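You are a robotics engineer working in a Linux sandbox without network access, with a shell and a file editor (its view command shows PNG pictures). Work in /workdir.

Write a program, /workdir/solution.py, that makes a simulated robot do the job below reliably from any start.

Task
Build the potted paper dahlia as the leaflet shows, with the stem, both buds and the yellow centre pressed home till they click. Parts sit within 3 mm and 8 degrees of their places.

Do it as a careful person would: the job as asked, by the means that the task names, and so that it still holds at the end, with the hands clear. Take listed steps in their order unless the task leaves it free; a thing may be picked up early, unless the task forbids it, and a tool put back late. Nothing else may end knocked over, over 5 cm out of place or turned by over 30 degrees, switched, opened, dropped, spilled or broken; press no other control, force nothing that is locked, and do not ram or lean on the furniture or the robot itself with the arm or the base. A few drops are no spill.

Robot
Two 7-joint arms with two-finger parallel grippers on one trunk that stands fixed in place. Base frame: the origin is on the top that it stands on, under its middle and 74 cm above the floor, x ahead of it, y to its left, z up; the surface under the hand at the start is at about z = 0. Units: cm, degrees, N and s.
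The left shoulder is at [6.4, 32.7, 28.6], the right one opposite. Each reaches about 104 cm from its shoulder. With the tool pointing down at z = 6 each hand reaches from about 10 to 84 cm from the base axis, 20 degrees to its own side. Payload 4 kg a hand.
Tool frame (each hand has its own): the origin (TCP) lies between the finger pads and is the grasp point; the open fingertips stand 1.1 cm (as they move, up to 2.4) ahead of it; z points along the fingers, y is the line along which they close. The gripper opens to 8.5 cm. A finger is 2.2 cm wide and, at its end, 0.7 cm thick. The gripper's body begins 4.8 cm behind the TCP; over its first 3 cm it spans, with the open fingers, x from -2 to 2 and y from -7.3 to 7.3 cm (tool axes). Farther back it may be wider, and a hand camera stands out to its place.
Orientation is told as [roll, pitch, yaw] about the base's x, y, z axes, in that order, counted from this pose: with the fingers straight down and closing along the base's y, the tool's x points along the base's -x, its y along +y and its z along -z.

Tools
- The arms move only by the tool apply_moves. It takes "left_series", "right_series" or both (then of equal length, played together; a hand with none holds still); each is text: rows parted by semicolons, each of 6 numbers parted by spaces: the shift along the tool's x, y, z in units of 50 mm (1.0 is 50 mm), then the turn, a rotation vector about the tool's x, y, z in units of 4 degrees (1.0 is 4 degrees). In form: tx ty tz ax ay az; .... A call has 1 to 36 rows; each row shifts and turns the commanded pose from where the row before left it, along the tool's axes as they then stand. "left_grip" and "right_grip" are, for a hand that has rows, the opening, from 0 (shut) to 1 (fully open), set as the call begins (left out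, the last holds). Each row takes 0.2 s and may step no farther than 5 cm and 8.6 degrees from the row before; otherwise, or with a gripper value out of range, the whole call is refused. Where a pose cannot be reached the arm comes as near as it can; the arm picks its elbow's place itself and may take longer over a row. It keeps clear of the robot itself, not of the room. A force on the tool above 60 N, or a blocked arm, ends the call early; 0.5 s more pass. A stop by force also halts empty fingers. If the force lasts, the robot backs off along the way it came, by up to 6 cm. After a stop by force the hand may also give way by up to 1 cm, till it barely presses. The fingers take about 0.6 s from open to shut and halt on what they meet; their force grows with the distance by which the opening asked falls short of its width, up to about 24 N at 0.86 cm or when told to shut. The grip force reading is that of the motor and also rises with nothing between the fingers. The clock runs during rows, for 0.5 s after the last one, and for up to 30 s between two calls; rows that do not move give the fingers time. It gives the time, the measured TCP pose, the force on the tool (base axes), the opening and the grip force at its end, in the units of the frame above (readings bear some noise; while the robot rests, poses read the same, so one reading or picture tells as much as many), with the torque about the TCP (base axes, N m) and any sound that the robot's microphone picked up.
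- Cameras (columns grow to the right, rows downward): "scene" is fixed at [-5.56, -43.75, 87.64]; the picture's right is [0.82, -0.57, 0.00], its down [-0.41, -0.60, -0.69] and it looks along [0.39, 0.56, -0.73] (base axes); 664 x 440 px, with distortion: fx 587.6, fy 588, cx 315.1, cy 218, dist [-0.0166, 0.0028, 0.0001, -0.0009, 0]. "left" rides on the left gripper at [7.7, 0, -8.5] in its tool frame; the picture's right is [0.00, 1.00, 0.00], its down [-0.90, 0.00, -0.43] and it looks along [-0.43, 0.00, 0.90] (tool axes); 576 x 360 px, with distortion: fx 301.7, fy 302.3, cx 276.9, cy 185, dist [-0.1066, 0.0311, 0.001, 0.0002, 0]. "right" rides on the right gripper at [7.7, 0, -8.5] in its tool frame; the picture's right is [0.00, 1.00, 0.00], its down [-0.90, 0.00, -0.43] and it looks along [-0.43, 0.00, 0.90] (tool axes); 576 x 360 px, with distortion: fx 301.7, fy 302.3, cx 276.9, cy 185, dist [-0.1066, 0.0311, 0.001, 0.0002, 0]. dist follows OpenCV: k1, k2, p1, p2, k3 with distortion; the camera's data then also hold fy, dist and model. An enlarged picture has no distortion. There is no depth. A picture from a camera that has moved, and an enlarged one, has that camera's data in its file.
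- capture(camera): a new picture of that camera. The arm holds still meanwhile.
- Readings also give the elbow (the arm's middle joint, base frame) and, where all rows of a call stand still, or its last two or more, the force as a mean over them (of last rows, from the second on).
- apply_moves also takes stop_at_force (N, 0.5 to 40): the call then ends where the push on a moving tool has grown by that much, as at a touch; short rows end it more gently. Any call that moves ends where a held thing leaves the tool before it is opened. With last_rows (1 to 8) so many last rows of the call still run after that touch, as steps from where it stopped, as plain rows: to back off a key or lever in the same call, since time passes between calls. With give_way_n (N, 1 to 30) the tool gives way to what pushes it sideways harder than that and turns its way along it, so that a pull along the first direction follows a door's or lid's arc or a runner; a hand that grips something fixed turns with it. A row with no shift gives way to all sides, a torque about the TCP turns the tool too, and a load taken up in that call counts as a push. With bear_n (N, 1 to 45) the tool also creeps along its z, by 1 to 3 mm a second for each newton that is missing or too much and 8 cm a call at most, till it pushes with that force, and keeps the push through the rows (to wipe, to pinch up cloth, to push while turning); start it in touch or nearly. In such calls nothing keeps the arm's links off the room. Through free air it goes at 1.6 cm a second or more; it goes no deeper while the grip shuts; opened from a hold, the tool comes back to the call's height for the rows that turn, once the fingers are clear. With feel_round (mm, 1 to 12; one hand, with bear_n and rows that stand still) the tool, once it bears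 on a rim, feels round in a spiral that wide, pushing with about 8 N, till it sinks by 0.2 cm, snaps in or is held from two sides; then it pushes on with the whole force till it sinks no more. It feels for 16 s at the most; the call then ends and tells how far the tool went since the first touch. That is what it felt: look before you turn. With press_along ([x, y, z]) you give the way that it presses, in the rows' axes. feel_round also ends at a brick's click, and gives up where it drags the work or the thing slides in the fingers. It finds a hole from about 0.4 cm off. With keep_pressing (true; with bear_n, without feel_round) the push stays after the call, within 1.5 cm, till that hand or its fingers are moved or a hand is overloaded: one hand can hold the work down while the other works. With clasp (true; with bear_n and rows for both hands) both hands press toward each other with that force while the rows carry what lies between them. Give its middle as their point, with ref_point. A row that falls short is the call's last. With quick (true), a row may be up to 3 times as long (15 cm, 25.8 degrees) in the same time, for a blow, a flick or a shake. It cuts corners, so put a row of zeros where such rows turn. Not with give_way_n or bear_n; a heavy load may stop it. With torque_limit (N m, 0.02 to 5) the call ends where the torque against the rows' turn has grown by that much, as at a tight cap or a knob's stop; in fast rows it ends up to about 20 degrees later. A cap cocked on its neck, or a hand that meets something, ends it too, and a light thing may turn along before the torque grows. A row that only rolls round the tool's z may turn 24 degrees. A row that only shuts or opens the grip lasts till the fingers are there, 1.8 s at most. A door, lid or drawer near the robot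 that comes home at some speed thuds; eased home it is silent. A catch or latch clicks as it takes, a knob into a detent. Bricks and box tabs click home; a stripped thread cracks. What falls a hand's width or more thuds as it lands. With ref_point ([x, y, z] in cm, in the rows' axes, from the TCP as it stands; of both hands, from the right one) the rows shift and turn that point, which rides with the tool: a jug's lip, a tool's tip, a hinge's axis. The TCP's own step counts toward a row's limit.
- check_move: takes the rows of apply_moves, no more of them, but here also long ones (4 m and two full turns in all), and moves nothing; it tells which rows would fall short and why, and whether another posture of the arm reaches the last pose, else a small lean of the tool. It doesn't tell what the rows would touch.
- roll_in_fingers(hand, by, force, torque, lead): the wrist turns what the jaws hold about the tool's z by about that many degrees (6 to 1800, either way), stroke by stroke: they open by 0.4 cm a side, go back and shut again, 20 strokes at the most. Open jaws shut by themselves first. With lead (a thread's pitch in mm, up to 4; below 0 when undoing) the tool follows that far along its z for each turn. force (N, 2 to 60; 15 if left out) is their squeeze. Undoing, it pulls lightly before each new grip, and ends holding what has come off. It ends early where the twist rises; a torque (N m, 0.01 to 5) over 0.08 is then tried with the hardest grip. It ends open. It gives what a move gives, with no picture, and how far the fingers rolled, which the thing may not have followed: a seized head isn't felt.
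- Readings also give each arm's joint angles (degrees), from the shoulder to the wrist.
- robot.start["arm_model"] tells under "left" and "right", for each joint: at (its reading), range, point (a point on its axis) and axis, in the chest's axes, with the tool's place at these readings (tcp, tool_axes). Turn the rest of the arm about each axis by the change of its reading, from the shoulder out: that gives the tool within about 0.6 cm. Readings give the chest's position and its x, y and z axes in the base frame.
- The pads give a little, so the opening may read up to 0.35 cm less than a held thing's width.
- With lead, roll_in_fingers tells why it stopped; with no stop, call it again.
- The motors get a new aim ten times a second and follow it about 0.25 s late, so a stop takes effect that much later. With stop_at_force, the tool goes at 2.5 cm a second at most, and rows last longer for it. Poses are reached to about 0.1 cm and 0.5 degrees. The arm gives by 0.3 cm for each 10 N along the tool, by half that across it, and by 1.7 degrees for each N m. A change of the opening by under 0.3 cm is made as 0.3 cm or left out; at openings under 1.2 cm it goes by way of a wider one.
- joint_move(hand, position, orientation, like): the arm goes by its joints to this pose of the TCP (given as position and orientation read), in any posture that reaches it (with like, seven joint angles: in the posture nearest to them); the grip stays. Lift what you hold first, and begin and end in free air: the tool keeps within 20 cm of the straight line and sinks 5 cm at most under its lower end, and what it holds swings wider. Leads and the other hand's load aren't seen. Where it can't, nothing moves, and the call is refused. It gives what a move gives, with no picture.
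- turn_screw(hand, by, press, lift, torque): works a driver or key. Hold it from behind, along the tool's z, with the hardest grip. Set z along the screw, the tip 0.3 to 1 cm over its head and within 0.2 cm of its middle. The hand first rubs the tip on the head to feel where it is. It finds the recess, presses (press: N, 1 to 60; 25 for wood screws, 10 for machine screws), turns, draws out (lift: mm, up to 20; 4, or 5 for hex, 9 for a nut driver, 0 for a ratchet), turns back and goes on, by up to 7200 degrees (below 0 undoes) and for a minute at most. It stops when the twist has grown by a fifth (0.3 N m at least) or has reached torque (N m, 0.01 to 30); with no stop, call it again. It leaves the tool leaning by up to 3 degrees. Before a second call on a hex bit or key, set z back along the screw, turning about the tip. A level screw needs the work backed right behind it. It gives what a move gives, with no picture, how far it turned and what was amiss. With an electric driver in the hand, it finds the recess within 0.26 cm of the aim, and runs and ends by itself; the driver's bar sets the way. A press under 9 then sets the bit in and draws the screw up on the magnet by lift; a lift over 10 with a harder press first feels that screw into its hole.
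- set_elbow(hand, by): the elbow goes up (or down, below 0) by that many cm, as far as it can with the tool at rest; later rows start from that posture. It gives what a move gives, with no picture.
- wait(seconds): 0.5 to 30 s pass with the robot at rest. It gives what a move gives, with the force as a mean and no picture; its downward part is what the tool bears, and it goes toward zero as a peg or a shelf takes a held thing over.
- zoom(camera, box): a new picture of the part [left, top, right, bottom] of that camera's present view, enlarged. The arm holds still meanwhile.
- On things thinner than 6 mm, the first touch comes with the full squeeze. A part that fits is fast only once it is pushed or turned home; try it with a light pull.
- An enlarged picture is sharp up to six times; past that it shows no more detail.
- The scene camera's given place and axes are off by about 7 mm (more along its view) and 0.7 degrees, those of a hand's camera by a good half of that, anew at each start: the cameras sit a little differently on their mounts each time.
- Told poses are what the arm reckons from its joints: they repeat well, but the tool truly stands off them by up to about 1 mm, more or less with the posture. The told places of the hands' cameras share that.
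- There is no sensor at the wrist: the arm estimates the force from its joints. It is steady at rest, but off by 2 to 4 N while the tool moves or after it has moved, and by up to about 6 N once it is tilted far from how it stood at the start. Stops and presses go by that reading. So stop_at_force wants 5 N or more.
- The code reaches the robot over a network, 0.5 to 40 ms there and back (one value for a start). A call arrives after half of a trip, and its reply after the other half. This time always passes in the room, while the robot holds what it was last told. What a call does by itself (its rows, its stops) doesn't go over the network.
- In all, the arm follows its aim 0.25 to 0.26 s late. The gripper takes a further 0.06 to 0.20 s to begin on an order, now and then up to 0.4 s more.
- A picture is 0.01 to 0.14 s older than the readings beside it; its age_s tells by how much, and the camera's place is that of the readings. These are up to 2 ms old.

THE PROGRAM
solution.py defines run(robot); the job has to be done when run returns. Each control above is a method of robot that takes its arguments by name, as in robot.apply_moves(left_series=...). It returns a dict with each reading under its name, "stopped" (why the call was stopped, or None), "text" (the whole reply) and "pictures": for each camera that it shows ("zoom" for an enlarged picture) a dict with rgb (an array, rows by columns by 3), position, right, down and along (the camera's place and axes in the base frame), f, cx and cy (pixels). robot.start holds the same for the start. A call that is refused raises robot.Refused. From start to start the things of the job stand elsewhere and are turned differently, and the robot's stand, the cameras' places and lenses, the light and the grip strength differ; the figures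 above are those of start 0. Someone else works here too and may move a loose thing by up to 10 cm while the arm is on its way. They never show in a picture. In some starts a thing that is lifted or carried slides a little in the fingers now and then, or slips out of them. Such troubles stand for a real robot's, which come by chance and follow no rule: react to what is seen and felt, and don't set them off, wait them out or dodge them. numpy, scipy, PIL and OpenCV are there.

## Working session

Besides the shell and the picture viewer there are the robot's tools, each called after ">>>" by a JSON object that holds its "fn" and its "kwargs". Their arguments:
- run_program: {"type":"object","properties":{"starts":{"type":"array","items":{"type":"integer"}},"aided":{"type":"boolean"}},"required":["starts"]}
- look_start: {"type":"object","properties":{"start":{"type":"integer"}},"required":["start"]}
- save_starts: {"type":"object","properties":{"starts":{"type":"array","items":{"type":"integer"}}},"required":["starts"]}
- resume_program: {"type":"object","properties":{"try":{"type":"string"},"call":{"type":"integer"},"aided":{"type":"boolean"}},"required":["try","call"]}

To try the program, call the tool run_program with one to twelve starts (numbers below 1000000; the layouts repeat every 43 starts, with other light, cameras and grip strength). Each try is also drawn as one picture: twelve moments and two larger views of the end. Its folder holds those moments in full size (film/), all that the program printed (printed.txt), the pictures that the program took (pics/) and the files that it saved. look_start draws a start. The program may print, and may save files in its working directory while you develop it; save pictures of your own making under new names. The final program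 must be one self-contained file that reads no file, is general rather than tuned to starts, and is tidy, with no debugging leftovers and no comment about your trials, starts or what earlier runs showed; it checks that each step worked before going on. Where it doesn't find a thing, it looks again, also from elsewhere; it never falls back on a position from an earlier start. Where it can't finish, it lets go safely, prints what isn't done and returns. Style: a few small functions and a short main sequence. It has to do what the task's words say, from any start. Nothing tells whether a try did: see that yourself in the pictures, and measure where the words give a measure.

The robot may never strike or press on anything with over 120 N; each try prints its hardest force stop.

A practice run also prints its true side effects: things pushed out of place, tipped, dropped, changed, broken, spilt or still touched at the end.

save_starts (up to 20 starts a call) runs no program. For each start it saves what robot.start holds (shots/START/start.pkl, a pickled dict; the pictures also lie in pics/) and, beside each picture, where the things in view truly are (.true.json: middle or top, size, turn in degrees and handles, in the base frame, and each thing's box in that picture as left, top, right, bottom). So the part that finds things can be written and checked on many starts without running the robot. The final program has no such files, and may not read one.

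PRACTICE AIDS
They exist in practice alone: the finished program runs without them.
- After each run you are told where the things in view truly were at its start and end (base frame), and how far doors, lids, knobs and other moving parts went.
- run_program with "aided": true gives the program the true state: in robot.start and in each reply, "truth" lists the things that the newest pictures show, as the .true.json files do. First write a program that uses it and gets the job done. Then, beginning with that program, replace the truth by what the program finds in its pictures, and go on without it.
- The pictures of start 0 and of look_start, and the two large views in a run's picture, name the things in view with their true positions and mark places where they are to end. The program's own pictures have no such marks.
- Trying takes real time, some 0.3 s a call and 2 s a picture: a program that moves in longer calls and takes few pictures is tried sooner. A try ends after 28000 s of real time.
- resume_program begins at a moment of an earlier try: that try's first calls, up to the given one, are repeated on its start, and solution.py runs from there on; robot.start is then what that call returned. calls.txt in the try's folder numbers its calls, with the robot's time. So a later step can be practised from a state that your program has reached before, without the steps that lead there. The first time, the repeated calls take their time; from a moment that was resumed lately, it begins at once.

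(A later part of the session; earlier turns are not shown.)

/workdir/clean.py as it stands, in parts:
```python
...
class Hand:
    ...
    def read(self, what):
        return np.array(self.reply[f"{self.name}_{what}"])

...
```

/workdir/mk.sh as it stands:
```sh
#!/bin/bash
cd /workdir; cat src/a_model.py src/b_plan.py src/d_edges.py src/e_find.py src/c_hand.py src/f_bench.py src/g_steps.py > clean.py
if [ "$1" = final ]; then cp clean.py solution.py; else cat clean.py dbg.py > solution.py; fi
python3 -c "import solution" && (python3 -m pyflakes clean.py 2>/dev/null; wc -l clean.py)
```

```bash
cd /workdir && sed -n 760,1262p clean.py
```

```text
    def leave(self, visit, gap=None):
        """Goes back up the path of a visit as far as it can; the next long way begins with rising anyhow."""
        self.follow(visit.path[3::-1], gap=gap)

    def park(self):
        if not self.parked:
            self.rise()
            self.travel(PARK * (1, self.side, 1), turn(UP, 90 * self.side) @ TOOL_DOWN)
            self.parked = True

    def zoom(self, box):
        return self.robot.zoom(camera=self.name, box=[int(v) for v in box])["pictures"]["zoom"]

    def look(self, points=None, margin=0):
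        """A view of all that the camera sees, or an enlarged one of some points and a margin round them."""
        position, axes = self.pose()
        eye, frame = position + axes @ self.mount[0], axes @ self.mount[1]
        middle = half = PICTURE / 2
        if points is not None:
            ahead = (np.atleast_2d(points) - eye) @ frame
            slopes = ahead[:, :2] / ahead[:, 2:]
            pixels = LENS_MIDDLE + LENS_FOCUS * slopes / (1 + 0.1 * (slopes ** 2).sum(1, keepdims=True))
            reach = np.ptp(pixels, axis=0) / 2 + LENS_FOCUS * margin / ahead[:, 2].mean()
            half = half * np.clip((reach / half).max(), 1 / 6, 1)
            middle = np.clip((pixels.min(0) + pixels.max(0)) / 2, half, PICTURE - half)
        return View(self.zoom(np.r_[middle - half, middle + half]), eye, frame, self.wood)

    def calibrate(self):
        """Above the table: learns how hard the fingers shut, how the camera sits and how it shows the wood."""
        self.grip(0)
        self.strength = self.read("finger_force")
        self.grip(FULL_GAP)
        self.mount = fit_camera(View(self.zoom((80, 130, 480, 360)), *CAMERA, None))
        view = self.look()
        pixels = view.pixels(TABLE[(abs(TABLE[:, 0] - 32) < 20) & (abs(TABLE[:, 1]) < 55)])
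        self.wood = np.median(view.sample(view.tints, pixels[view.shows(pixels)]), 0)


# ---------------------------------------------------------------- keeping track of the table

# Places to look from: the hand's side, x, y towards that side, and the way its camera faces. The first four see it all.
LOOKOUTS = [(side, x, y, yaw) for group in ([(34, 8, 90), (34, 40, 90)], [(34, 36, -90), (40, 16, 180), (22, 20, 0)],
                                            [(42, 50, 180), (22, 50, 0), (48, 12, 90), (20, 22, 90)])
            for side in (1, -1) for x, y, yaw in group]
GOOD_MATCH = 0.28
SPINS = {CENTRE: range(0, 360, 40), STEM: (0, 180)}  # their colours don't tell which way these lie


@dataclass(eq=False)
class Part:
    kind: Kind
    pose: Pose


def outline(kind, pose):
    """Two points between which a part's fitted edges lie."""
    return pose.at([1.3, 1.3] if kind in RINGS else [0, min(kind.length, 11)])


def measure(hand, kind, guess, slack, spins=(0,), rise=0.04):
    """The pose of a part that rests within about `slack` of a guess, from an enlarged picture; and how well it fits."""
    if kind in RINGS and guess.axis[2] < 0.99999:  # it has fallen
        face = other_end(kind, guess) if guess.axis[2] > 0 else guess
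        face, match = fit_face(hand.look(face.foot, 1.4 + 3 * slack), face, 1.5 * slack, 14 * slack)
        return other_end(kind, face) if guess.axis[2] > 0 else face, match
    ends = outline(kind, guess)
    view, middle = hand.look(ends, 1.4 + 2 * slack), ends.mean(0)
    free = freedoms([slack * X, slack * Y, rise * UP], [30 * slack * UP])
    guesses = [Pose(middle + spin @ (guess.foot - middle), spin @ guess.axis) for spin in turn(UP, spins)]
    return max((fit_round(view, SHAPES[kind], pose, middle, free) for pose in guesses), key=lambda found: found[1])


class Bench:
    """The two hands, and what is known of the things on the table."""

    def __init__(self, robot):
        self.hands = {side: Hand(robot, side) for side in (1, -1)}
        self.done = 0               # so many parts are built in
        self.loose = []             # the other parts, as far as they have been seen
        self.pot = self.row = None  # the pot's middle, and the direction of its row of sockets
        self.pot_seen = False       # since stock was last taken
        self.sockets = {1, -1}      # the side sockets that are free
        self.leaflet, self.block = [], []
        self.suspects = set()       # the rings that may have fallen
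        self.tried = Counter()      # how often each grasp, and each look at its seat, was tried for the part in turn

    def seats(self, kind):
        return [Pose(self.pot + SOCKET_PITCH * n * self.row + kind.seat * UP, UP)
                for n in (self.sockets if kind is BUD else [0])]

    def posts(self, done, without=None):
        """The obstacles as they stand once so many parts are built in."""
        posts = self.leaflet + self.block
        for part in self.loose:
            if part is not without and part.kind in ORDER[done:]:
                posts += part_posts(part.kind, part.pose)
        if self.pot is not None:
            posts += part_posts(POT, Pose(self.pot, UP))
            for kind in set(ORDER[:done]):
                places = [n for n in (1, -1) if done > 2 or n not in self.sockets] if kind is BUD else [0]
                for n in places:
                    posts += part_posts(kind, Pose(self.pot + SOCKET_PITCH * n * self.row + kind.seat * UP, UP))
        return posts

    def posts_at_seat(self, kind, done, without=None):
        """The same, less the flower for the parts that go on top of it."""
        return [post for post in self.posts(done, without) if kind in (STEM, BUD) or post[3] < 5]

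    def lacks(self, kind):
        if kind is POT:
            return not self.pot_seen
        known = self.loose + [hand.load for hand in self.hands.values() if hand.load]
        return sum(part.kind is kind for part in known) < ORDER[self.done:].count(kind)

    def use(self, side):
        """A hand at cruising height, with the other one out of its way."""
        self.hands[-side].park()
        self.hands[side].rise()
        return self.hands[side]

    def scan(self, hand):
        """Looks, from where a hand is, for all that is missing."""
        view = hand.look()
        for kind in MARKS:
            for guess in sightings(view, kind, kind in self.suspects) if self.lacks(kind) else ():
                room = clearance(guess.at(np.array([1.0])), 0, ROBOT_POSTS + self.posts(self.done))[0]
                if self.lacks(kind) and (room > 0.3 or kind in (POT, STEM, *self.suspects)):
                    self.examine(hand, view, kind, guess)
        return view

    def examine(self, hand, view, kind, guess):
        """Takes note of a thing if a closer look bears out that it is of this kind."""
        if kind is POT:
            middle, row, match = fit_pot(hand.look(guess.at(POT.length), 7), guess.foot, 0.4, np.arange(0, 180, 20))
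            self.pot_seen = match > GOOD_MATCH
            if self.pot_seen and (self.pot is None or np.linalg.norm(middle - self.pot) > 1):
                self.pot, self.row = middle, row if self.row is None or row @ self.row > 0 else -row
            return
        if kind in self.suspects:
            pose, match = fit_fallen_ring(hand.look(guess.at(1.5), 3.4), kind, guess.at(1.5))
            match *= np.linalg.norm((pose.foot - self.pot)[:2]) > 1 or pose.axis[2] < 0.95  # else it is on the dowel
        else:
            pose, match = measure(hand, kind, guess, 0.5, SPINS.get(kind, [0]) if guess.lies() else [0])
        if match > GOOD_MATCH:
            self.loose.append(Part(kind, pose))
            if kind is STEM and not pose.lies():
                self.block = block_posts(pose.foot, fit_block(view, pose.foot))

    def look_from(self, side, x, y, yaw):
        hand = self.use(side)
        hand.travel(np.array([x, y * side, 42.0]), turn(UP, yaw * side) @ TOOL_DOWN)
        if hand.wood is None:
            hand.calibrate()
        elif hand.read("finger_gap") < FULL_GAP - 0.2:
            hand.grip(FULL_GAP)
        return self.scan(hand)

    def survey(self):
        """Takes stock of the whole table."""
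        for hand in sorted(self.hands.values(), key=lambda hand: -hand.side * hand.aim[0][1]):
            hand.park()
        self.loose, self.pot_seen = [], False
        views = [self.look_from(*lookout) for lookout in LOOKOUTS[:4]]
        self.leaflet = find_leaflet(views) or self.leaflet

    def find(self, kind):
        """Looks from one place after another till no thing of this kind is missing."""
        for side, *lookout in LOOKOUTS:
            if self.lacks(kind) and not self.hands[side].load:
                self.look_from(side, *lookout)
        if self.lacks(kind):
            self.suspects |= {kind} & set(RINGS)
            raise Trouble(f"the {kind.name} is nowhere to be seen")


# ---------------------------------------------------------------- taking, moving and building in

# A held part: the grasp, its pose in the tool when it was taken and when it was last seen, and where it lay.
Load = namedtuple("Load", "kind grasp taken held origin")


def tool_pose(axes, held, goal):
    """The pose of the tool, turned the least from `axes`, at which a part held so is at a goal."""
    axes = swing(axes @ held.axis, goal.axis) @ axes
    return goal.foot - axes @ held.foot, axes


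def check_grip(hand):
    """Measures how the part lies in the fingers: it may have shifted as they shut, and slid down since."""
    kind, grip, (position, axes) = hand.load.kind, hand.load.grasp.grip, hand.pose()
    taken, seen = (Pose(position + axes @ held.foot, axes @ held.axis) for held in (hand.load.taken, hand.load.held))
    view, pivot = hand.look(outline(kind, taken), 1.8), taken.at(grip.hold)
    pads, cocked = axes[:, 1], {CENTRE: 7, BUD: 2.5, SMALL: 2.5}.get(kind, 0.8)
    aside = np.cross(unit(taken.at(grip.hold / 2) - view.eye), pads)
    free = freedoms([0.05 * pads, (0.05 if kind is STEM else 0.15) * aside, 0.25 * UP],
                    [(1.5 if kind is STEM else 4) * pads, cocked * np.cross(pads, taken.axis)])
    slides = np.arange(0, 4, 0.5) if kind is STEM else [0, 0]
    guesses = [seen] + [Pose(taken.at(-slide * taken.axis[2]), taken.axis) for slide in slides]
    pose, match = max((fit_round(view, SHAPES[kind], guess, pivot, free) for guess in guesses), key=lambda f: f[1])
    if match < (0.18 if kind is STEM else 0.25):
        raise Trouble(f"the {kind.name} does not lie in the fingers as it should")
    hand.load = hand.load._replace(held=Pose((pose.foot - position) @ axes, pose.axis @ axes))


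def take(bench, part, grasp):
    """Takes a part from the table and lifts it to cruising height; gives the hand."""
    kind, (_, grip, held, visit) = part.kind, grasp
    bench.tried[visit.side, held.axis.tobytes()] += 1
    bench.loose.remove(part)
    hand, pose, way = bench.use(visit.side), part.pose, unit(visit.path[4] - visit.path[5])
    hand.approach(visit, grip.opening)
    for slack, least, distance in ((0.3, GOOD_MATCH, 4), (0.15, 0.22, 3)):
        pose, match = measure(hand, kind, pose, slack)
        if match < least:
            raise Trouble(f"the {kind.name} is no longer where it was")
        position, axes = tool_pose(visit.axes, held, pose)
        hand.move(position + distance * way, axes)
    if hand.touch(position + 0.8 * way, step=0.5) > 0.3 or hand.touch(position - grip.sink * way) > 0.4 + grip.sink:
        raise Trouble(f"something is in the way of the fingers at the {kind.name}")
    if hand.reply["stopped"]:
        hand.follow(hand.aim[0] + (-0.2 if grip.sink else 0.05) * way, axes, step=0.5)
    gap = hand.squeeze(grip.width) if grip.frail else hand.grip(0)
    if abs(gap - grip.width + 0.1) > 0.25 + grip.width / 10 or hand.read("finger_force") < 5:
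        raise Trouble(f"the fingers missed the {kind.name}")
    held = Pose((pose.foot - hand.pose()[0]) @ axes, held.axis)
    hand.load = Load(kind, grasp, held, held, pose)
    bench.suspects |= {kind} & set(RINGS)
    hand.move(position + 4 * way, step=0.2 if grip is BY_STUB else 1.5)  # a poor hold shows while the ring is low
    hand.leave(visit)
    return hand


def carry(hand, goals, posts):
    """Brings the held part to 10 cm from the goal that is easiest to reach; gives that goal and the visit."""
    load = hand.load
    visits = [plan_visit(hand.side, load.kind, load.grasp.grip.release(), load.held, goal, posts) for goal in goals]
    goal, visit = min(zip(goals, visits), key=lambda plan: plan[1].cost)
    if not np.isfinite(visit.cost):
        raise Trouble(f"the {load.kind.name} can't be brought to its place as it is held")
    hand.approach(visit)
    return goal, visit


def let_go(hand):
    grip, hand.load = hand.load.grasp.grip, None
    hand.grip(grip.release())


def put_down(bench, hand, spot, visit):
    """From 10 cm above a spot, sets the held part down on the table."""
    position, axes = tool_pose(hand.aim[1], hand.load.held, spot)
    way = unit(visit.path[4] - visit.path[5])
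    hand.move(position + 4 * way, axes)
    if hand.touch(position + 0.8 * way, step=0.5) < 0.3:
        hand.touch(position - 0.1 * way)
    let_go(hand)
    hand.move(hand.aim[0] + 4 * way, step=1.5)
    hand.leave(visit, FULL_GAP)
    bench.scan(hand)


def fresh_grasps(bench, part, grips, done):
    """The ways to take a part once so many others are in; those that have been tried in vain cost more."""
    posts = bench.posts(done, part)
    if part.pose.foot[2] > 10:  # it has fallen onto the petals, so they are not in the way
        posts = [post for post in posts if post[3] < 10]
    grasps = plan_grasps(part.kind, grips, part.pose, posts)
    return [g._replace(cost=g.cost + 4 * bench.tried[g.visit.side, g.held.axis.tobytes()]) for g in grasps]


def plan_part(bench, part, done):
    """The best grasp for building in a part once so many others are in."""
    kind, grasps = part.kind, fresh_grasps(bench, part, part.kind.grips, done)
    return plan_transfer(kind, grasps, bench.seats(kind), bench.posts_at_seat(kind, done, part))


def on_edge(kind, place, way):
    """The pose in which a ring stands on its rim so that, once let go, it sinks back onto its base at a place."""
    dip = np.radians(max(25 - 4.5 * kind.radius, -6))
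    height = kind.radius * np.cos(dip) + (kind.length - 0.3) * np.sin(dip) + 0.7
    return Pose(place + 0.6 * kind.radius * way + height * UP, np.cos(dip) * way - np.sin(dip) * UP)


def free_spots(bench, part):
    """Poses on open table in which to leave a part so that it could be built in, the roomiest first."""
    kind, done = part.kind, max(ORDER.index(part.kind), bench.done)
    posts = [(x, y, radius, 0, 30) for x, y, radius, _, _ in bench.posts(done, part) + bench.posts(bench.done, part)]
    places = np.stack(np.meshgrid(np.arange(22, 50, 3.0), np.arange(-39, 40, 3.0), 0), -1).reshape(-1, 3)
    room = np.minimum(clearance(places + UP, max(kind.radius, kind.length / 2), posts + ROBOT_POSTS), 7)
    room -= np.linalg.norm(places - (35, bench.pot[1] / 2, 0), axis=1) / 15
    pose = Pose(0 * UP, UP) if kind in RINGS else part.pose
    middle = pose.at(kind.length / 2) * (1, 1, 0)
    for place in places[np.argsort(-room)[:12:2]]:
        for spin in turn(UP, [0, 60, -60, 120, -120, 180] if part.pose.axis[2] < 0.6 else [0]):
            spot = Pose(place + spin @ (pose.foot - middle), spin @ pose.axis)
            if plan_part(bench, Part(kind, spot), done).cost < 19:
                yield on_edge(kind, place, spin @ X) if kind in RINGS and part.pose.axis[2] < 0 else spot


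def make_room(bench):
    """Moves each part that could not be built in as it lies, when its turn comes, onto open table."""
    for part in list(bench.loose):
        kind, posts = part.kind, bench.posts(bench.done, part)
        if kind is STEM and not part.pose.lies():
            continue
        if plan_part(bench, part, max(ORDER.index(kind), bench.done)).cost > 25:
            grips = (BY_STUB,) if kind in RINGS and part.pose.axis[2] < 0 else kind.spare_grips or kind.grips
            grasps = fresh_grasps(bench, part, grips, bench.done)
            for spot in free_spots(bench, part) if grasps else ():
                grasp = plan_transfer(kind, grasps, [spot], posts)
                if np.isfinite(grasp.cost):
                    hand = take(bench, part, grasp)
                    put_down(bench, hand, *carry(hand, [spot], posts))
                    break


def sight_seat(bench, hand, seat, mouth):
    """Measures where the socket or the dowel's tip is, from just above it; gives the seat below it.

    A held ring hides the dowel, so the hand steps aside with it where there is room.
    """
    kind = hand.load.kind
    tip, (hover, axes) = np.r_[seat.foot[:2], mouth], hand.aim
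    views = [] if kind in RINGS else [hand.look(tip, 2)]
    for side in (1, -1) if kind in RINGS else ():
        place, load = tip - axes @ (6.5, 10.5 * side, 8.5), load_balls(kind, hand.load.held) + (0, 0, 0, 1)
        path = np.array([[hover, place, place]])
        if np.isfinite(best_visit(hand.side, path, axes[None], 2, bench.posts(bench.done), load).cost):
            if hand.follow(place):
                views.append(hand.look([tip, seat.foot], 1.8))
            hand.move(hover, axes)
    if not views:
        return seat
    shape, free = SOCKETS.get(kind) or dowel(kind.seat), freedoms([0.35 * X, 0.35 * Y])
    fits = [fit_round(view, shape, Pose(tip * (1, 1, 0), UP), tip, free) for view in views]
    places = [pose.foot for pose, match in fits if match > 0.15]
    if not places:
        raise Trouble("the pot is no longer where it was")
    return Pose(np.mean(places, 0) + kind.seat * UP, UP)


def enter(bench, hand, seat):
    """Gets the held part into its socket, or onto the dowel, and as far down as it goes freely; the stem goes home."""
    kind = hand.load.kind
    mouth = POT.length if kind in (STEM, BUD) else DOWEL_TOP
    depth = mouth - kind.seat
    play = depth - 1.5 if kind in RINGS else 0.4  # a ring that binds on the dowel slides down once it is let go
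    hand.clicked = False
    for attempt, nudge in enumerate((0, 0, 0.2, -0.2)):
        position, axes = tool_pose(hand.aim[1], hand.load.held, seat)
        hand.move(hand.aim[0], axes)
        if hand.touch(position + (depth + 3) * UP, step=0.5) > 0.5:
            raise Trouble("something is in the way above the pot")
        expected, seat = seat, sight_seat(bench, hand, seat, mouth)
        bench.pot = bench.pot + seat.foot - expected.foot
        check_grip(hand)
        position, axes = tool_pose(hand.aim[1], hand.load.held, seat)
        position += nudge * np.cross(axes[:, 1], UP)  # along the line of sight, places are the least sure
        hand.move(position + (depth + 0.6) * UP, axes, step=1.5)
        lowest = position + (depth - 1 if kind in (BUD, CENTRE) else 0) * UP
        hand.touch(lowest)
        if hand.read("position")[2] > position[2] + depth - 0.5 and attempt and kind is not BUD:
            hand.press(8, rows=3, feel_round=5)
        if hand.read("position")[2] < position[2] + depth - 0.5:
            if kind is STEM or hand.read("position")[2] > lowest[2] + 0.4:
                hand.press(30 if kind is STEM else 8)
            if hand.clicked if kind is STEM else hand.read("position")[2] < lowest[2] + play:
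                return seat
        hand.move(np.r_[hand.aim[0][:2], position[2] + depth + 1.5], step=1.5)
    raise Trouble(f"the {kind.name} does not go in")


def press_home(hand, kind, seat):
    """Presses on a part that stands in its place, with the lowest spot of the shut fingers, till it clicks."""
    axes = hand.aim[1]
    corner = -1.1 * np.clip(4 * axes[2, 0], -1, 1), 0, fingertip(0) - axes[2, 0] ** 2
    position = seat.at(kind.length) - axes @ corner
    hand.move(position + 2.5 * UP, step=1.5)
    hand.grip(0)
    hand.touch(position - 0.6 * UP)
    for force in (18, 24, 30) if hand.reply["stopped"] else ():
        hand.press(force)
        if hand.clicked:
            return hand.move(hand.aim[0] + 2 * UP, step=1.5)
    raise Trouble(f"the {kind.name} does not click home")


def colour_share(hand, kind, pose):
    """How much of the part's main colour shows where it would if the part stood upright at a pose."""
    return placements([hand.look()], marks_round(kind, UP)[:1], pose.foot[None], [0])[0].max(initial=0)


def fetch_and_set(bench, kind):
    """Fetches a part and sets it in its place; gives that place."""
    bench.find(kind)
    make_room(bench)
    bench.find(kind)
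    plans = [(part, plan_part(bench, part, bench.done)) for part in bench.loose if part.kind is kind]
    part, grasp = min(plans, key=lambda plan: plan[1].cost)
    if not np.isfinite(grasp.cost):
        raise Trouble(f"no hand can bring the {kind.name} to its place")
    hand = take(bench, part, grasp)
    check_grip(hand)
    seat, visit = carry(hand, bench.seats(kind), bench.posts_at_seat(kind, bench.done))
    seat = enter(bench, hand, seat)
    let_go(hand)
    if kind in (BUD, CENTRE):
        press_home(hand, kind, seat)
    else:
        hand.move(hand.aim[0] + 8 * UP, step=1.5)
    if kind in RINGS:
        hand.grip(FULL_GAP)
        if colour_share(hand, kind, seat) < 0.4:
            raise Trouble(f"the {kind.name} did not stay on the dowel")
    hand.leave(visit)
    return seat


def finish_in_place(bench, kind):
    """Looks whether a part that has left the fingers stands in its place; if so, sends it home and gives the place."""
    grip, posts = kind.grips[0], bench.posts_at_seat(kind, bench.done)
    for seat in bench.seats(kind):
        above = Pose(seat.at(3.0 * (kind is STEM)), UP)
        visits = [plan_visit(side, kind, grip.release(), held, above, posts)
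                  for held in grip.poses() for side in (1, -1)]
        choice = np.argmin([np.floor(visit.cost / 5) + bench.tried[i] for i, visit in enumerate(visits)])
        visit = visits[choice]
        if not np.isfinite(visit.cost):
            continue
        bench.tried[choice] += 1
        hand = bench.use(visit.side)
        hand.approach(visit, FULL_GAP)
        pose, match = measure(hand, kind, Pose(seat.at(0.2), UP), 0.2, rise=0.2)
        found = match > 0.22 and np.hypot(*(pose.foot - seat.foot)[:2]) < 0.5 and colour_share(hand, kind, pose) > 0.6
        if found and kind not in RINGS:
            hand.clicked = False
            hand.grip(0)
            press_home(hand, kind, pose)
        hand.leave(visit)
        if found:
            return pose
    return None


def build_in(bench, kind):
    """Builds in the next part."""
    if bench.pot is None:
        bench.find(POT)
    seat = bench.tried and bench.lacks(kind) and finish_in_place(bench, kind) or fetch_and_set(bench, kind)
    bench.sockets.discard(round((seat.foot - bench.pot) @ bench.row / SOCKET_PITCH))
    bench.done += 1
    bench.tried.clear()


def clear_hands(bench):
    """Puts back what a hand still holds, and lifts both hands clear."""
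    for hand in bench.hands.values():
        if hand.load:
            hand.approach(hand.load.grasp.visit)
            put_down(bench, hand, hand.load.origin, hand.load.grasp.visit)
        elif hand.aim[0][2] < CRUISE - 11:
            hand.grip(np.clip(hand.read("finger_gap") + 0.7, 2.4, FULL_GAP))
        hand.rise()


def persist(bench, kind):
    """Builds in a part, taking stock anew after each mishap; false if it can't be done."""
    for attempt in range(10):
        bench.suspects |= {kind} & set(RINGS if attempt > 1 else ())
        try:
            if attempt or not bench.done:
                clear_hands(bench)
                bench.survey()
            build_in(bench, kind)
            return True
        except Trouble as trouble:
            print(trouble)
    return False


def withdraw(bench):
    """Leaves both hands empty and out of the way; a part that can't be put back is let down where it is."""
    for attempt in range(4):
        try:
            for hand in bench.hands.values():
                if hand.load and attempt > 1:
                    hand.touch(hand.aim[0] * (1, 1, 0), step=0.5)
                    let_go(hand)
            clear_hands(bench)
            for hand in bench.hands.values():
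                hand.park()
            return
        except Trouble as trouble:
            print(trouble)


def run(robot):
    bench = Bench(robot)
    for kind in ORDER:
        if not persist(bench, kind):
            print("not built in:", ", ".join(left.name for left in ORDER[bench.done:]))
            break
    withdraw(bench)
```

```bash
cd /workdir && for s in 4325 4329 4333 4334; do echo == $s; cat runs/069_start$s/printed.txt | head -20; done; cat sq.sh; cat dbg.py | head -100
```

```text
== 4325
the bud slipped out of the fingers
== 4329
the large ring is no longer where it was
the centre slipped out of the fingers
the centre slipped out of the fingers
== 4333
the large ring is no longer where it was
== 4334
the fingers missed the leaf ring
#!/bin/bash
# compact log: sq.sh run from-pattern to-pattern
sed -n "/$2/,/${3:-END}/p" runs/$1/log.txt | grep -Ev "measure v[0-9]+ \w+ [a-z ]+ 0\.5 |pot v" | sed -e "s/stopped in row/row/; s/ heard None//; s/'stop_at_force': 6/touch/; s/ hand)/)/; s/  */ /g; s/| row [0-9]* ([a-z]*): FORCE//" | cut -c1-170


# ================= development logging =================
import pickle as _pk, functools as _ft, time as _tm, traceback as _tb
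_S=dict(n=0,truth={},ctx=[],t=0,calls=0,views=[])
_NAMES={'dahlia stem':STEM,'dahlia bud':BUD,'leaf ring':LEAF,'large petal ring':LARGE,'medium petal ring':MEDIUM,'small petal ring':SMALL,'dahlia centre':CENTRE,'plaster-filled pot':POT}
def _log(*a):
    with open('log.txt','a') as f: print(f"[{_S['calls']:3d} {_S['t']:4.0f}]",*a,file=f)
def angle(a,b): return np.degrees(np.arccos(np.clip(a@b,-1,1)))
def _r(v,n=2): return '('+' '.join(f'{x:.{n}f}' for x in np.atleast_1d(v))+')'
class _Spy:
    def __init__(s,r): s._r=r; s.start=r.start; s.Refused=r.Refused
    def __getattr__(s,name):
        def f(**k):
            try: d=getattr(s._r,name)(**k)
            except s._r.Refused as e: _S['calls']+=1; _log('REFUSED',name,str(e)[:60],*([k['hand'],_r(k['position'],0),_r(k['like'],0)] if 'like' in k else [])); raise
            _S['calls']+=1; _S['t']=d.get('time_s',_S['t'])
            if 'pictures' in d and d['pictures']: _S['truth']=d.get('truth') or []
            h='left' if any(x.startswith('left') for x in k) or k.get('hand')=='left' else 'right'
            if name not in('zoom','wait') and (d['stopped'] or d.get('heard') or 'bear_n' in k and k['bear_n']>1 ):
                _log('   ',h,{a:b for a,b in k.items() if a in('bear_n','feel_round','stop_at_force')},_r(d[h+'_position']),'F',_r(d[h+'_wrist_force'],0),'gap',d[h+'_finger_gap'],'heard',d.get('heard'),'|',str(d['stopped']).replace('the force on the tool changed by as much as was asked','FORCE').split(';')[0][:90],*[f'{a}={b}' for a,b in d.items() if 'felt' in a or 'feel' in a])
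            if name in('zoom','wait') and d.get('heard'): _log('    heard in',name,d['heard'])
            return d
        return f
_look=Hand.look
def _look2(self,points=None,margin=0):
    v=_look(self,points,margin); _S['n']+=1; v.n=_S['n']; v.truth=_S['truth']; v.tool=self.pose()
    _pk.dump(dict(rgb=v.rgb.astype(np.uint8),f=v.focus,cx=v.middle[0],cy=v.middle[1],eye=v.eye,axes=v.axes,wood=v.wood,truth=v.truth,pose=v.tool,hand=self.name,ctx=list(_S['ctx']),load=self.load and (self.load.kind.name,*self.load.held)),open(f'v{v.n:03d}.pkl','wb'))
    return v
Hand.look=_look2
def _true(name,near):
    T=[t for t in _S['truth'] if _NAMES.get(t['name']) is name]
    return min(T,key=lambda t:np.linalg.norm(t['centre']-near)) if T else None
_fr=fit_round
def fit_round(view,shape,pose,pivot,free):
    p,q=_fr(view,shape,pose,pivot,free)
    with open('fits.pkl','ab') as f: _pk.dump(dict(views=[view.n],shape=tuple(shape),guess=tuple(pose),pivot=pivot,free=free,pose=tuple(p),match=q,ctx=list(_S['ctx'])),f)
    if _S.get('fit',(0,))[0]!=view.n or q>_S['fit'][2]: _S['fit']=(view.n,p,q)
    return p,q
_fc=fit_camera
def fit_camera(v):
    r=_fc(v); _S['n']+=1
    _pk.dump(dict(rgb=v.rgb.astype(np.uint8),f=v.focus,cx=v.middle[0],cy=v.middle[1],eye=v.eye,axes=v.axes,wood=None,ctx=['cal'],mount=r),open(f"v{_S['n']:03d}.pkl",'wb')); return r
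_sq=Hand.squeeze
def _sq2(s,w):
    g=_sq(s,w); _log('   squeezed gap',g,'force',s.read('finger_force')); return g
Hand.squeeze=_sq2
def _cmp(kind,p):
    c=p.at(kind.length/2); t=_true(kind,c)
    return f"mid {_r(c)} tilt {angle(p.axis,UP):.0f} az {np.degrees(np.arctan2(-p.axis[1],-p.axis[0])):.0f}"+(f" ERR {_r(c-t['centre'])} tilt {t['tilt']} yaw {t['yaw']}" if t else '')
def _wrap(name,after=None,before=None):
    f=globals()[name]
    def g(*a,**k):
        _S['ctx'].append(name)
        try:
            if before: before(*a,**k)
            r=f(*a,**k)
            if after: after(r,*a,**k)
            return r
        except Trouble as e:
            if not getattr(e,'seen',0): _log('TROUBLE',name,e); e.seen=1
            if name=='build_in': _pk.dump(dict(done=a[0].done,loose=[(p.kind.name,*p.pose) for p in a[0].loose],pot=a[0].pot,row=a[0].row,sockets=a[0].sockets,leaflet=a[0].leaflet,block=a[0].block),open(f"bench{_S['calls']}.pkl",'wb'))
            raise
        finally: _S['ctx'].pop()
    globals()[name]=g
_wrap('measure',lambda r,h,k,g,s,*a,**kw:_log(f"measure v{_S['n']}",h.name,k.name,s,f'q {r[1]:.2f}',_cmp(k,r[0])))
def _cg(r,h):
    k,held=h.load.kind,h.load.held; P,A=h.pose(); c=P+A@held.at(k.length/2); t=_true(k,c)
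    _log(f"grip v{_S['n']}",k.name,f"q {_S['fit'][2]:.2f}",'F',h.read('finger_force'),'gap',h.read('finger_gap'),'at',_r(held.at(h.load.grasp.grip.hold)),'lean',_r([np.degrees(np.arctan2(-held.axis[0],-held.axis[2])),np.degrees(np.arcsin(held.axis[1]))],1),f"tilt {angle(A@held.axis,UP):.0f}",*(['TRUE',_r((t['centre']-P)@A),'tilt',t['tilt'],'err',_r((c-t['centre'])@A)] if t else []))
_wrap('check_grip',_cg)
def _ss(r,b,h,seat,mouth):
    t=_true(POT,seat.foot) if h.load.kind is STEM else _true(STEM,seat.foot) if h.load.kind is not BUD else None
    _log(f"seat v{_S['n']}",f"q {_S['fit'][2]:.2f}",_r(r.foot),'moved',_r(r.foot-seat.foot),'ERR '+_r((r.foot-t['centre'])[:2])+f" tilt {t['tilt']}" if t else '')
_wrap('sight_seat',_ss)
_wrap('take',before=lambda b,p,g:_log('TAKE',p.kind.name,g.visit.side,f'cost {g.cost:.1f} width {g.grip.width} lean {np.degrees(np.arctan2(-g.held.axis[0],-g.held.axis[2])):.0f}',_r(g.visit.path[-1],1)))
_wrap('carry',lambda r,*a,**k:_log(f'carried cost {r[1].cost:.1f}',_r(r[1].path[-1],1)))
_wrap('enter',lambda r,*a:_log('entered',_r(a[1].read('position')+a[1].pose()[1]@a[1].load.held.foot-r.foot)))
_wrap('fit_pot',lambda r,*a:_log(f"pot v{_S['n']}",_r(r[0]),_r(r[1]),f'q {r[2]:.2f}'))
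_wrap('put_down',before=lambda b,h,s,v:_log('PUT DOWN',h.load.kind.name,_r(s.foot,1)))
_wrap('finish_in_place',lambda r,*a:_log('IN PLACE',r))
for _n in ('build_in','clear_hands','make_room'): _wrap(_n)
_run=run
def run(robot):
    t0=_tm.time()
    try: _run(_Spy(robot))
    except Exception: _log(_tb.format_exc()); raise
    finally: _log('END real',round(_tm.time()-t0),'cpu',round(_tm.process_time()),'pictures',_S['n'])

_wrap('fit_fallen_ring',lambda r,v,k,s:_log(f"fallen v{v.n}",k.name,f'q {r[1]:.2f}',_cmp(k,r[0])))
_gr=Hand.grip
def _gr2(s,gap):
    g=_gr(s,gap)
    if gap==0 and s.wood is not None and g>.01 or gap==0 and 'take' in _S['ctx']: _log('   shut gap',g,'force',s.read('finger_force'),'at',_r(s.read('position')),'F',_r(s.read('wrist_force'),0))
    return g
Hand.grip=_gr2
_wrap('colour_share',lambda r,h,k,p:_log(f"share v{_S['n']}",k.name,f'{r:.2f}'))
```

```bash
cd /workdir && ./sq.sh 069_start4334 "TAKE leaf" "TAKE large" | head -60; echo; ./sq.sh 069_start4329 "TAKE centre" END | head -90; grep -h share runs/069_*/log.txt | awk '{print $NF}' | sort | uniq -c
```

```text
[136 257] TAKE leaf ring 1 cost 2.3 width 1.8 lean -16 (27.2 47.8 3.1)
[139 268] measure v55 left leaf ring 0.3 q 0.44 mid (27.18 48.33 0.67) tilt 0 az -180
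[141 270] measure v56 left leaf ring 0.15 q 0.42 mid (27.37 48.22 0.71) tilt 0 az -180
[144 274] left {touch} (27.16 48.22 3.10) F (1 0 1) gap 2.39 
[146 276] shut gap 0.0 force 21.2 at (27.20 48.15 3.07) F (2 -0 6)
[146 276] TROUBLE take the fingers missed the leaf ring
[166 326] TAKE leaf ring 1 cost 2.6 width 1.8 lean 16 (32.4 43.3 3.1)
[170 347] measure v67 left leaf ring 0.3 q 0.44 mid (32.41 44.06 0.68) tilt 0 az -180
[172 348] measure v68 left leaf ring 0.15 q 0.42 mid (32.42 44.02 0.71) tilt 0 az -180
[175 353] left {touch} (32.35 43.79 3.14) F (2 1 2) gap 2.37 
[177 355] shut gap 1.77 force 26.4 at (32.39 43.82 3.11) F (1 2 7)
[180 359] grip v69 leaf ring q 0.40 F 26.9 gap 1.77 at (0.70 0.00 1.61) lean (16.7 0.0) tilt 1
[182 366] carried cost 0.0 (36.2 8.9 17.5)
[190 373] seat v71 q 0.30 (36.21 9.17 14.50) moved (-0.02 0.04 0.00) 
[191 373] grip v72 leaf ring q 0.39 F 26.4 gap 1.77 at (0.71 0.00 1.60) lean (16.7 -0.1) tilt 0
[194 387] entered (0.02 -0.02 0.09)
[198 391] share v73 leaf ring 0.90
[199 393] TAKE large ring 1 cost 0.2 width 1.8 lean -0 (24.5 -17.2 3.2)

[ 54 68] TAKE centre -1 cost 2.1 width 2.2 lean 79 (44.5 -7.3 2.8)
[ 57 88] measure v42 right centre 0.3 q 0.38 mid (45.09 -8.07 1.07) tilt 84 az -51
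[ 59 89] measure v43 right centre 0.15 q 0.38 mid (45.05 -8.04 1.08) tilt 84 az -51
[ 63 94] shut gap 2.21 force 25.7 at (44.68 -7.65 2.94) F (-1 0 1)
[ 67 104] carried cost 0.8 (21.6 24.4 2.9)
[ 67 104] PUT DOWN centre (22.9 22.9 0.9)
[ 75 114] TAKE stem 1 cost 1.2 width 0.6 lean 8 (37.1 -17.5 13.0)
[ 79 149] measure v46 left stem 0.3 q 0.50 mid (37.30 -17.68 8.61) tilt 0 az -180
[ 81 150] measure v47 left stem 0.15 q 0.50 mid (37.28 -17.68 8.63) tilt 0 az -180
[ 85 156] shut gap 0.61 force 24.1 at (37.29 -17.68 12.99) F (-1 2 -2)
[ 88 160] grip v48 stem q 0.50 F 24.1 gap 0.61 at (-0.03 -0.01 -0.00) lean (8.3 -0.1) tilt 0
[ 90 166] carried cost 0.0 (36.7 1.5 17.7)
[ 93 169] seat v49 q 0.65 (36.74 1.64 5.40) moved (0.08 0.17 0.00) 
[ 94 169] grip v50 stem q 0.48 F 24.4 gap 0.61 at (-0.03 -0.00 0.00) lean (8.3 -0.1) tilt 0
[ 97 179] left {'bear_n': 30} (36.79 1.46 17.04) F (-3 1 30) gap 0.61 heard snap | None
[ 98 181] entered (-0.01 -0.15 -0.65)
[101 186] TAKE bud -1 cost 1.2 width 2.45 lean -68 (22.3 8.9 2.7)
[105 214] measure v51 right bud 0.3 q 0.47 mid (23.95 7.51 0.78) tilt 79 az -44
[107 215] measure v52 right bud 0.15 q 0.49 mid (24.02 7.48 0.75) tilt 79 az -44
[112 222] squeezed gap 2.4 force 14.7
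[115 226] grip v53 bud q 0.54 F 14.8 gap 2.4 at (0.10 0.00 1.62) lean (-68.8 -0.4) tilt 80
[117 239] carried cost 1.1 (32.4 2.2 11.4)
[120 242] seat v54 q 0.65 (33.78 1.36 5.70) moved (0.04 -0.02 0.00) 
[121 242] grip v55 bud q 0.46 F 13.6 gap 2.37 at (-0.16 0.02 1.68) lean (-66.7 -1.0) tilt 2
[123 247] entered (0.09 -0.01 0.80)
[127 254] right {touch} (33.12 1.90 13.86) F (2 -4 5) gap 0.0 
[128 257] right {'bear_n': 18} (33.15 1.85 13.67) F (3 -5 18) gap 0.0 heard snap | None
[131 262] TAKE bud 1 cost 9.5 width 2.45 lean 50 (45.4 -21.0 2.7)
[135 295] measure v56 left bud 0.3 q 0.45 mid (47.55 -19.52 0.78) tilt 79 az 52
[137 297] measure v57 left bud 0.15 q 0.47 mid (47.53 -19.52 0.76) tilt 79 az 52
[142 304] squeezed gap 2.37 force 12.7
[145 308] grip v58 bud q 0.45 F 12.6 gap 2.37 at (-0.44 0.00 1.74) lean (51.6 1.3) tilt 80
[147 315] carried cost 1.0 (40.6 3.3 11.7)
[150 318] seat v59 q 0.55 (39.76 1.91 5.70) moved (0.00 0.03 0.00) 
[151 318] grip v60 bud q 0.48 F 12.3 gap 2.37 at (-0.45 -0.01 1.73) lean (51.9 0.9) tilt 0
[153 323] entered (0.02 -0.02 0.84)
[157 331] left {touch} (40.19 2.49 14.25) F (2 -1 0) gap 0.0 
[158 334] left {'bear_n': 18} (40.23 2.44 14.06) F (0 -1 18) gap 0.0 heard snap | None
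[161 339] TAKE leaf ring 1 cost 1.3 width 1.8 lean -16 (34.5 42.3 3.1)
[164 349] measure v61 left leaf ring 0.3 q 0.40 mid (34.86 42.37 0.68) tilt 0 az -180
[166 350] measure v62 left leaf ring 0.15 q 0.40 mid (34.85 42.36 0.70) tilt 0 az -180
[169 355] left {touch} (34.72 42.49 3.13) F (-1 -1 1) gap 2.4 
[171 357] shut gap 1.66 force 23.7 at (34.75 42.48 3.08) F (-1 -1 5)
[174 361] grip v63 leaf ring q 0.32 F 22.4 gap 1.66 at (-0.66 0.00 1.41) lean (-13.2 -0.2) tilt 3
[176 376] carried cost 0.0 (36.5 1.4 17.3)
[184 383] seat v65 q 0.31 (36.65 1.54 14.50) moved (-0.13 -0.11 0.00) 
[185 383] grip v66 leaf ring q 0.35 F 23.1 gap 1.66 at (-0.64 0.00 1.38) lean (-13.4 -0.1) tilt 0
[188 396] entered (-0.04 -0.10 0.30)
[192 401] share v67 leaf ring 0.84
[193 403] TAKE large ring 1 cost 0.0 width 1.8 lean -0 (17.0 -9.4 3.2)
[196 411] measure v68 left large ring 0.3 q 0.44 mid (17.13 -9.70 1.40) tilt 0 az -180
[198 412] measure v69 left large ring 0.15 q 0.07 mid (16.95 -9.73 1.39) tilt 0 az -180
[198 412] TROUBLE take the large ring is no longer where it was
[216 451] TAKE large ring -1 cost 0.4 width 1.8 lean -0 (20.1 -0.5 3.2)
[219 463] measure v78 right large ring 0.3 q 0.43 mid (20.15 -0.18 1.40) tilt 0 az -180
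[221 464] measure v79 right large ring 0.15 q 0.43 mid (20.18 -0.14 1.44) tilt 0 az -180
[224 469] right {touch} (20.17 -0.12 3.22) F (-1 1 1) gap 2.37 
[226 471] shut gap 1.76 force 25.8 at (20.18 -0.10 3.16) F (-0 0 4)
[229 475] grip v80 large ring q 0.43 F 25.7 gap 1.76 at (-0.04 0.01 1.68) lean (-1.5 -0.2) tilt 2
[231 479] carried cost 0.0 (36.6 1.5 18.9)
[239 486] seat v82 q 0.34 (36.69 1.66 15.80) moved (0.04 0.12 0.00) 
[240 486] grip v83 large ring q 0.40 F 25.6 gap 1.66 at (-0.03 0.00 1.65) lean (-1.5 0.2) tilt 0
[243 498] entered (0.05 0.08 0.09)
[247 503] share v84 large ring 0.96
[248 504] TAKE medium ring -1 cost 0.9 width 1.8 lean -0 (35.2 17.0 3.3)
[251 511] measure v85 right medium ring 0.3 q 0.40 mid (35.23 17.24 1.63) tilt 0 az -180
[253 513] measure v86 right medium ring 0.15 q 0.39 mid (35.27 17.24 1.67) tilt 0 az -180
[256 518] right {touch} (35.30 17.29 3.42) F (-1 1 1) gap 2.27 
[258 520] shut gap 1.79 force 25.4 at (35.30 17.28 3.37) F (-1 0 5)
[261 524] grip v87 medium ring q 0.41 F 25.9 gap 1.79 at (-0.03 0.00 1.93) lean (-1.2 -0.0) tilt 1
[263 528] carried cost 0.0 (36.7 1.6 20.5)
[271 537] seat v89 q 0.37 (36.69 1.67 17.20) moved (0.00 0.01 0.00) 
[272 537] grip v90 medium ring q 0.41 F 25.5 gap 1.79 at (-0.03 0.00 1.94) lean (-1.1 -0.1) tilt 0
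[274 546] entered (-0.01 0.01 0.06)
[278 550] share v91 medium ring 1.00
[279 551] TAKE small ring -1 cost 0.0 width 4.95 lean -0 (14.8 14.5 3.3)
[282 564] measure v92 right small ring 0.3 q 0.40 mid (15.07 14.74 1.62) tilt 0 az -180
[284 565] measure v93 right small ring 0.15 q 0.38 mid (15.03 14.73 1.66) tilt 0 az -180
[289 572] squeezed gap 4.74 force 9.4
[292 576] grip v94 small ring q 0.40 F 9.4 gap 4.74 at (-0.02 -0.01 1.88) lean (0.6 0.4) tilt 1
[294 586] carried cost 0.0 (36.7 1.7 21.9)
[302 595] seat v96 q 0.36 (36.69 1.67 18.60) moved (0.00 -0.00 0.00) 
[303 595] grip v97 small ring q 0.39 F 9.6 gap 4.74 at (0.01 -0.01 1.84) lean (1.2 0.7) tilt 1
[305 602] entered (0.09 -0.03 0.08)
[309 606] share v98 small ring 1.00
[310 608] TAKE centre -1 cost 9.6 width 2.2 lean -78 (21.2 25.2 2.8)
[313 613] measure v99 right centre 0.3 q 0.47 mid (21.99 24.22 1.04) tilt 84 az -51
[315 614] measure v100 right centre 0.15 q 0.44 mid (22.02 24.20 1.06) tilt 84 az -51
[319 619] shut gap 2.21 force 26.0 at (21.25 25.54 2.77) F (-0 0 2)
[321 623] right {} (19.44 17.61 33.06) F (0 1 0) gap 0.0 heard thud | row 10 (right): the held thing left the tool
      1 0.83
      2 0.84
      2 0.88
      1 0.89
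      3 0.90
      1 0.91
      3 0.92
      3 0.94
     16 0.96
      1 0.97
      2 0.98
      3 0.99
     10 1.00
```

```bash
cd /workdir && ./mk.sh final && cmp clean.py solution.py && awk 'length>120' solution.py | wc -l && grep -nE "open\(|pickle|truth|start[0-9]|debug" solution.py; python3 - <<'E'
import ast,re
src=open('/workdir/solution.py').read()
t=ast.parse(src)
names=set()
for n in ast.walk(t):
    if isinstance(n,(ast.FunctionDef,ast.ClassDef)): names.add(n.name)
    if isinstance(n,ast.Name) and isinstance(n.ctx,ast.Store): names.add(n.id)
    if isinstance(n,ast.arg): names.add(n.arg)
    if isinstance(n,ast.alias): names.add(n.asname or n.name)
print([n for n in names if len(re.findall(r'\b'+n+r'\b',src))<2])
E
md5sum solution.py
```

```text
1262 clean.py
0
['score', 'run']
7e55fe4df25f55113888df5aa2dc1e7d  solution.py
```

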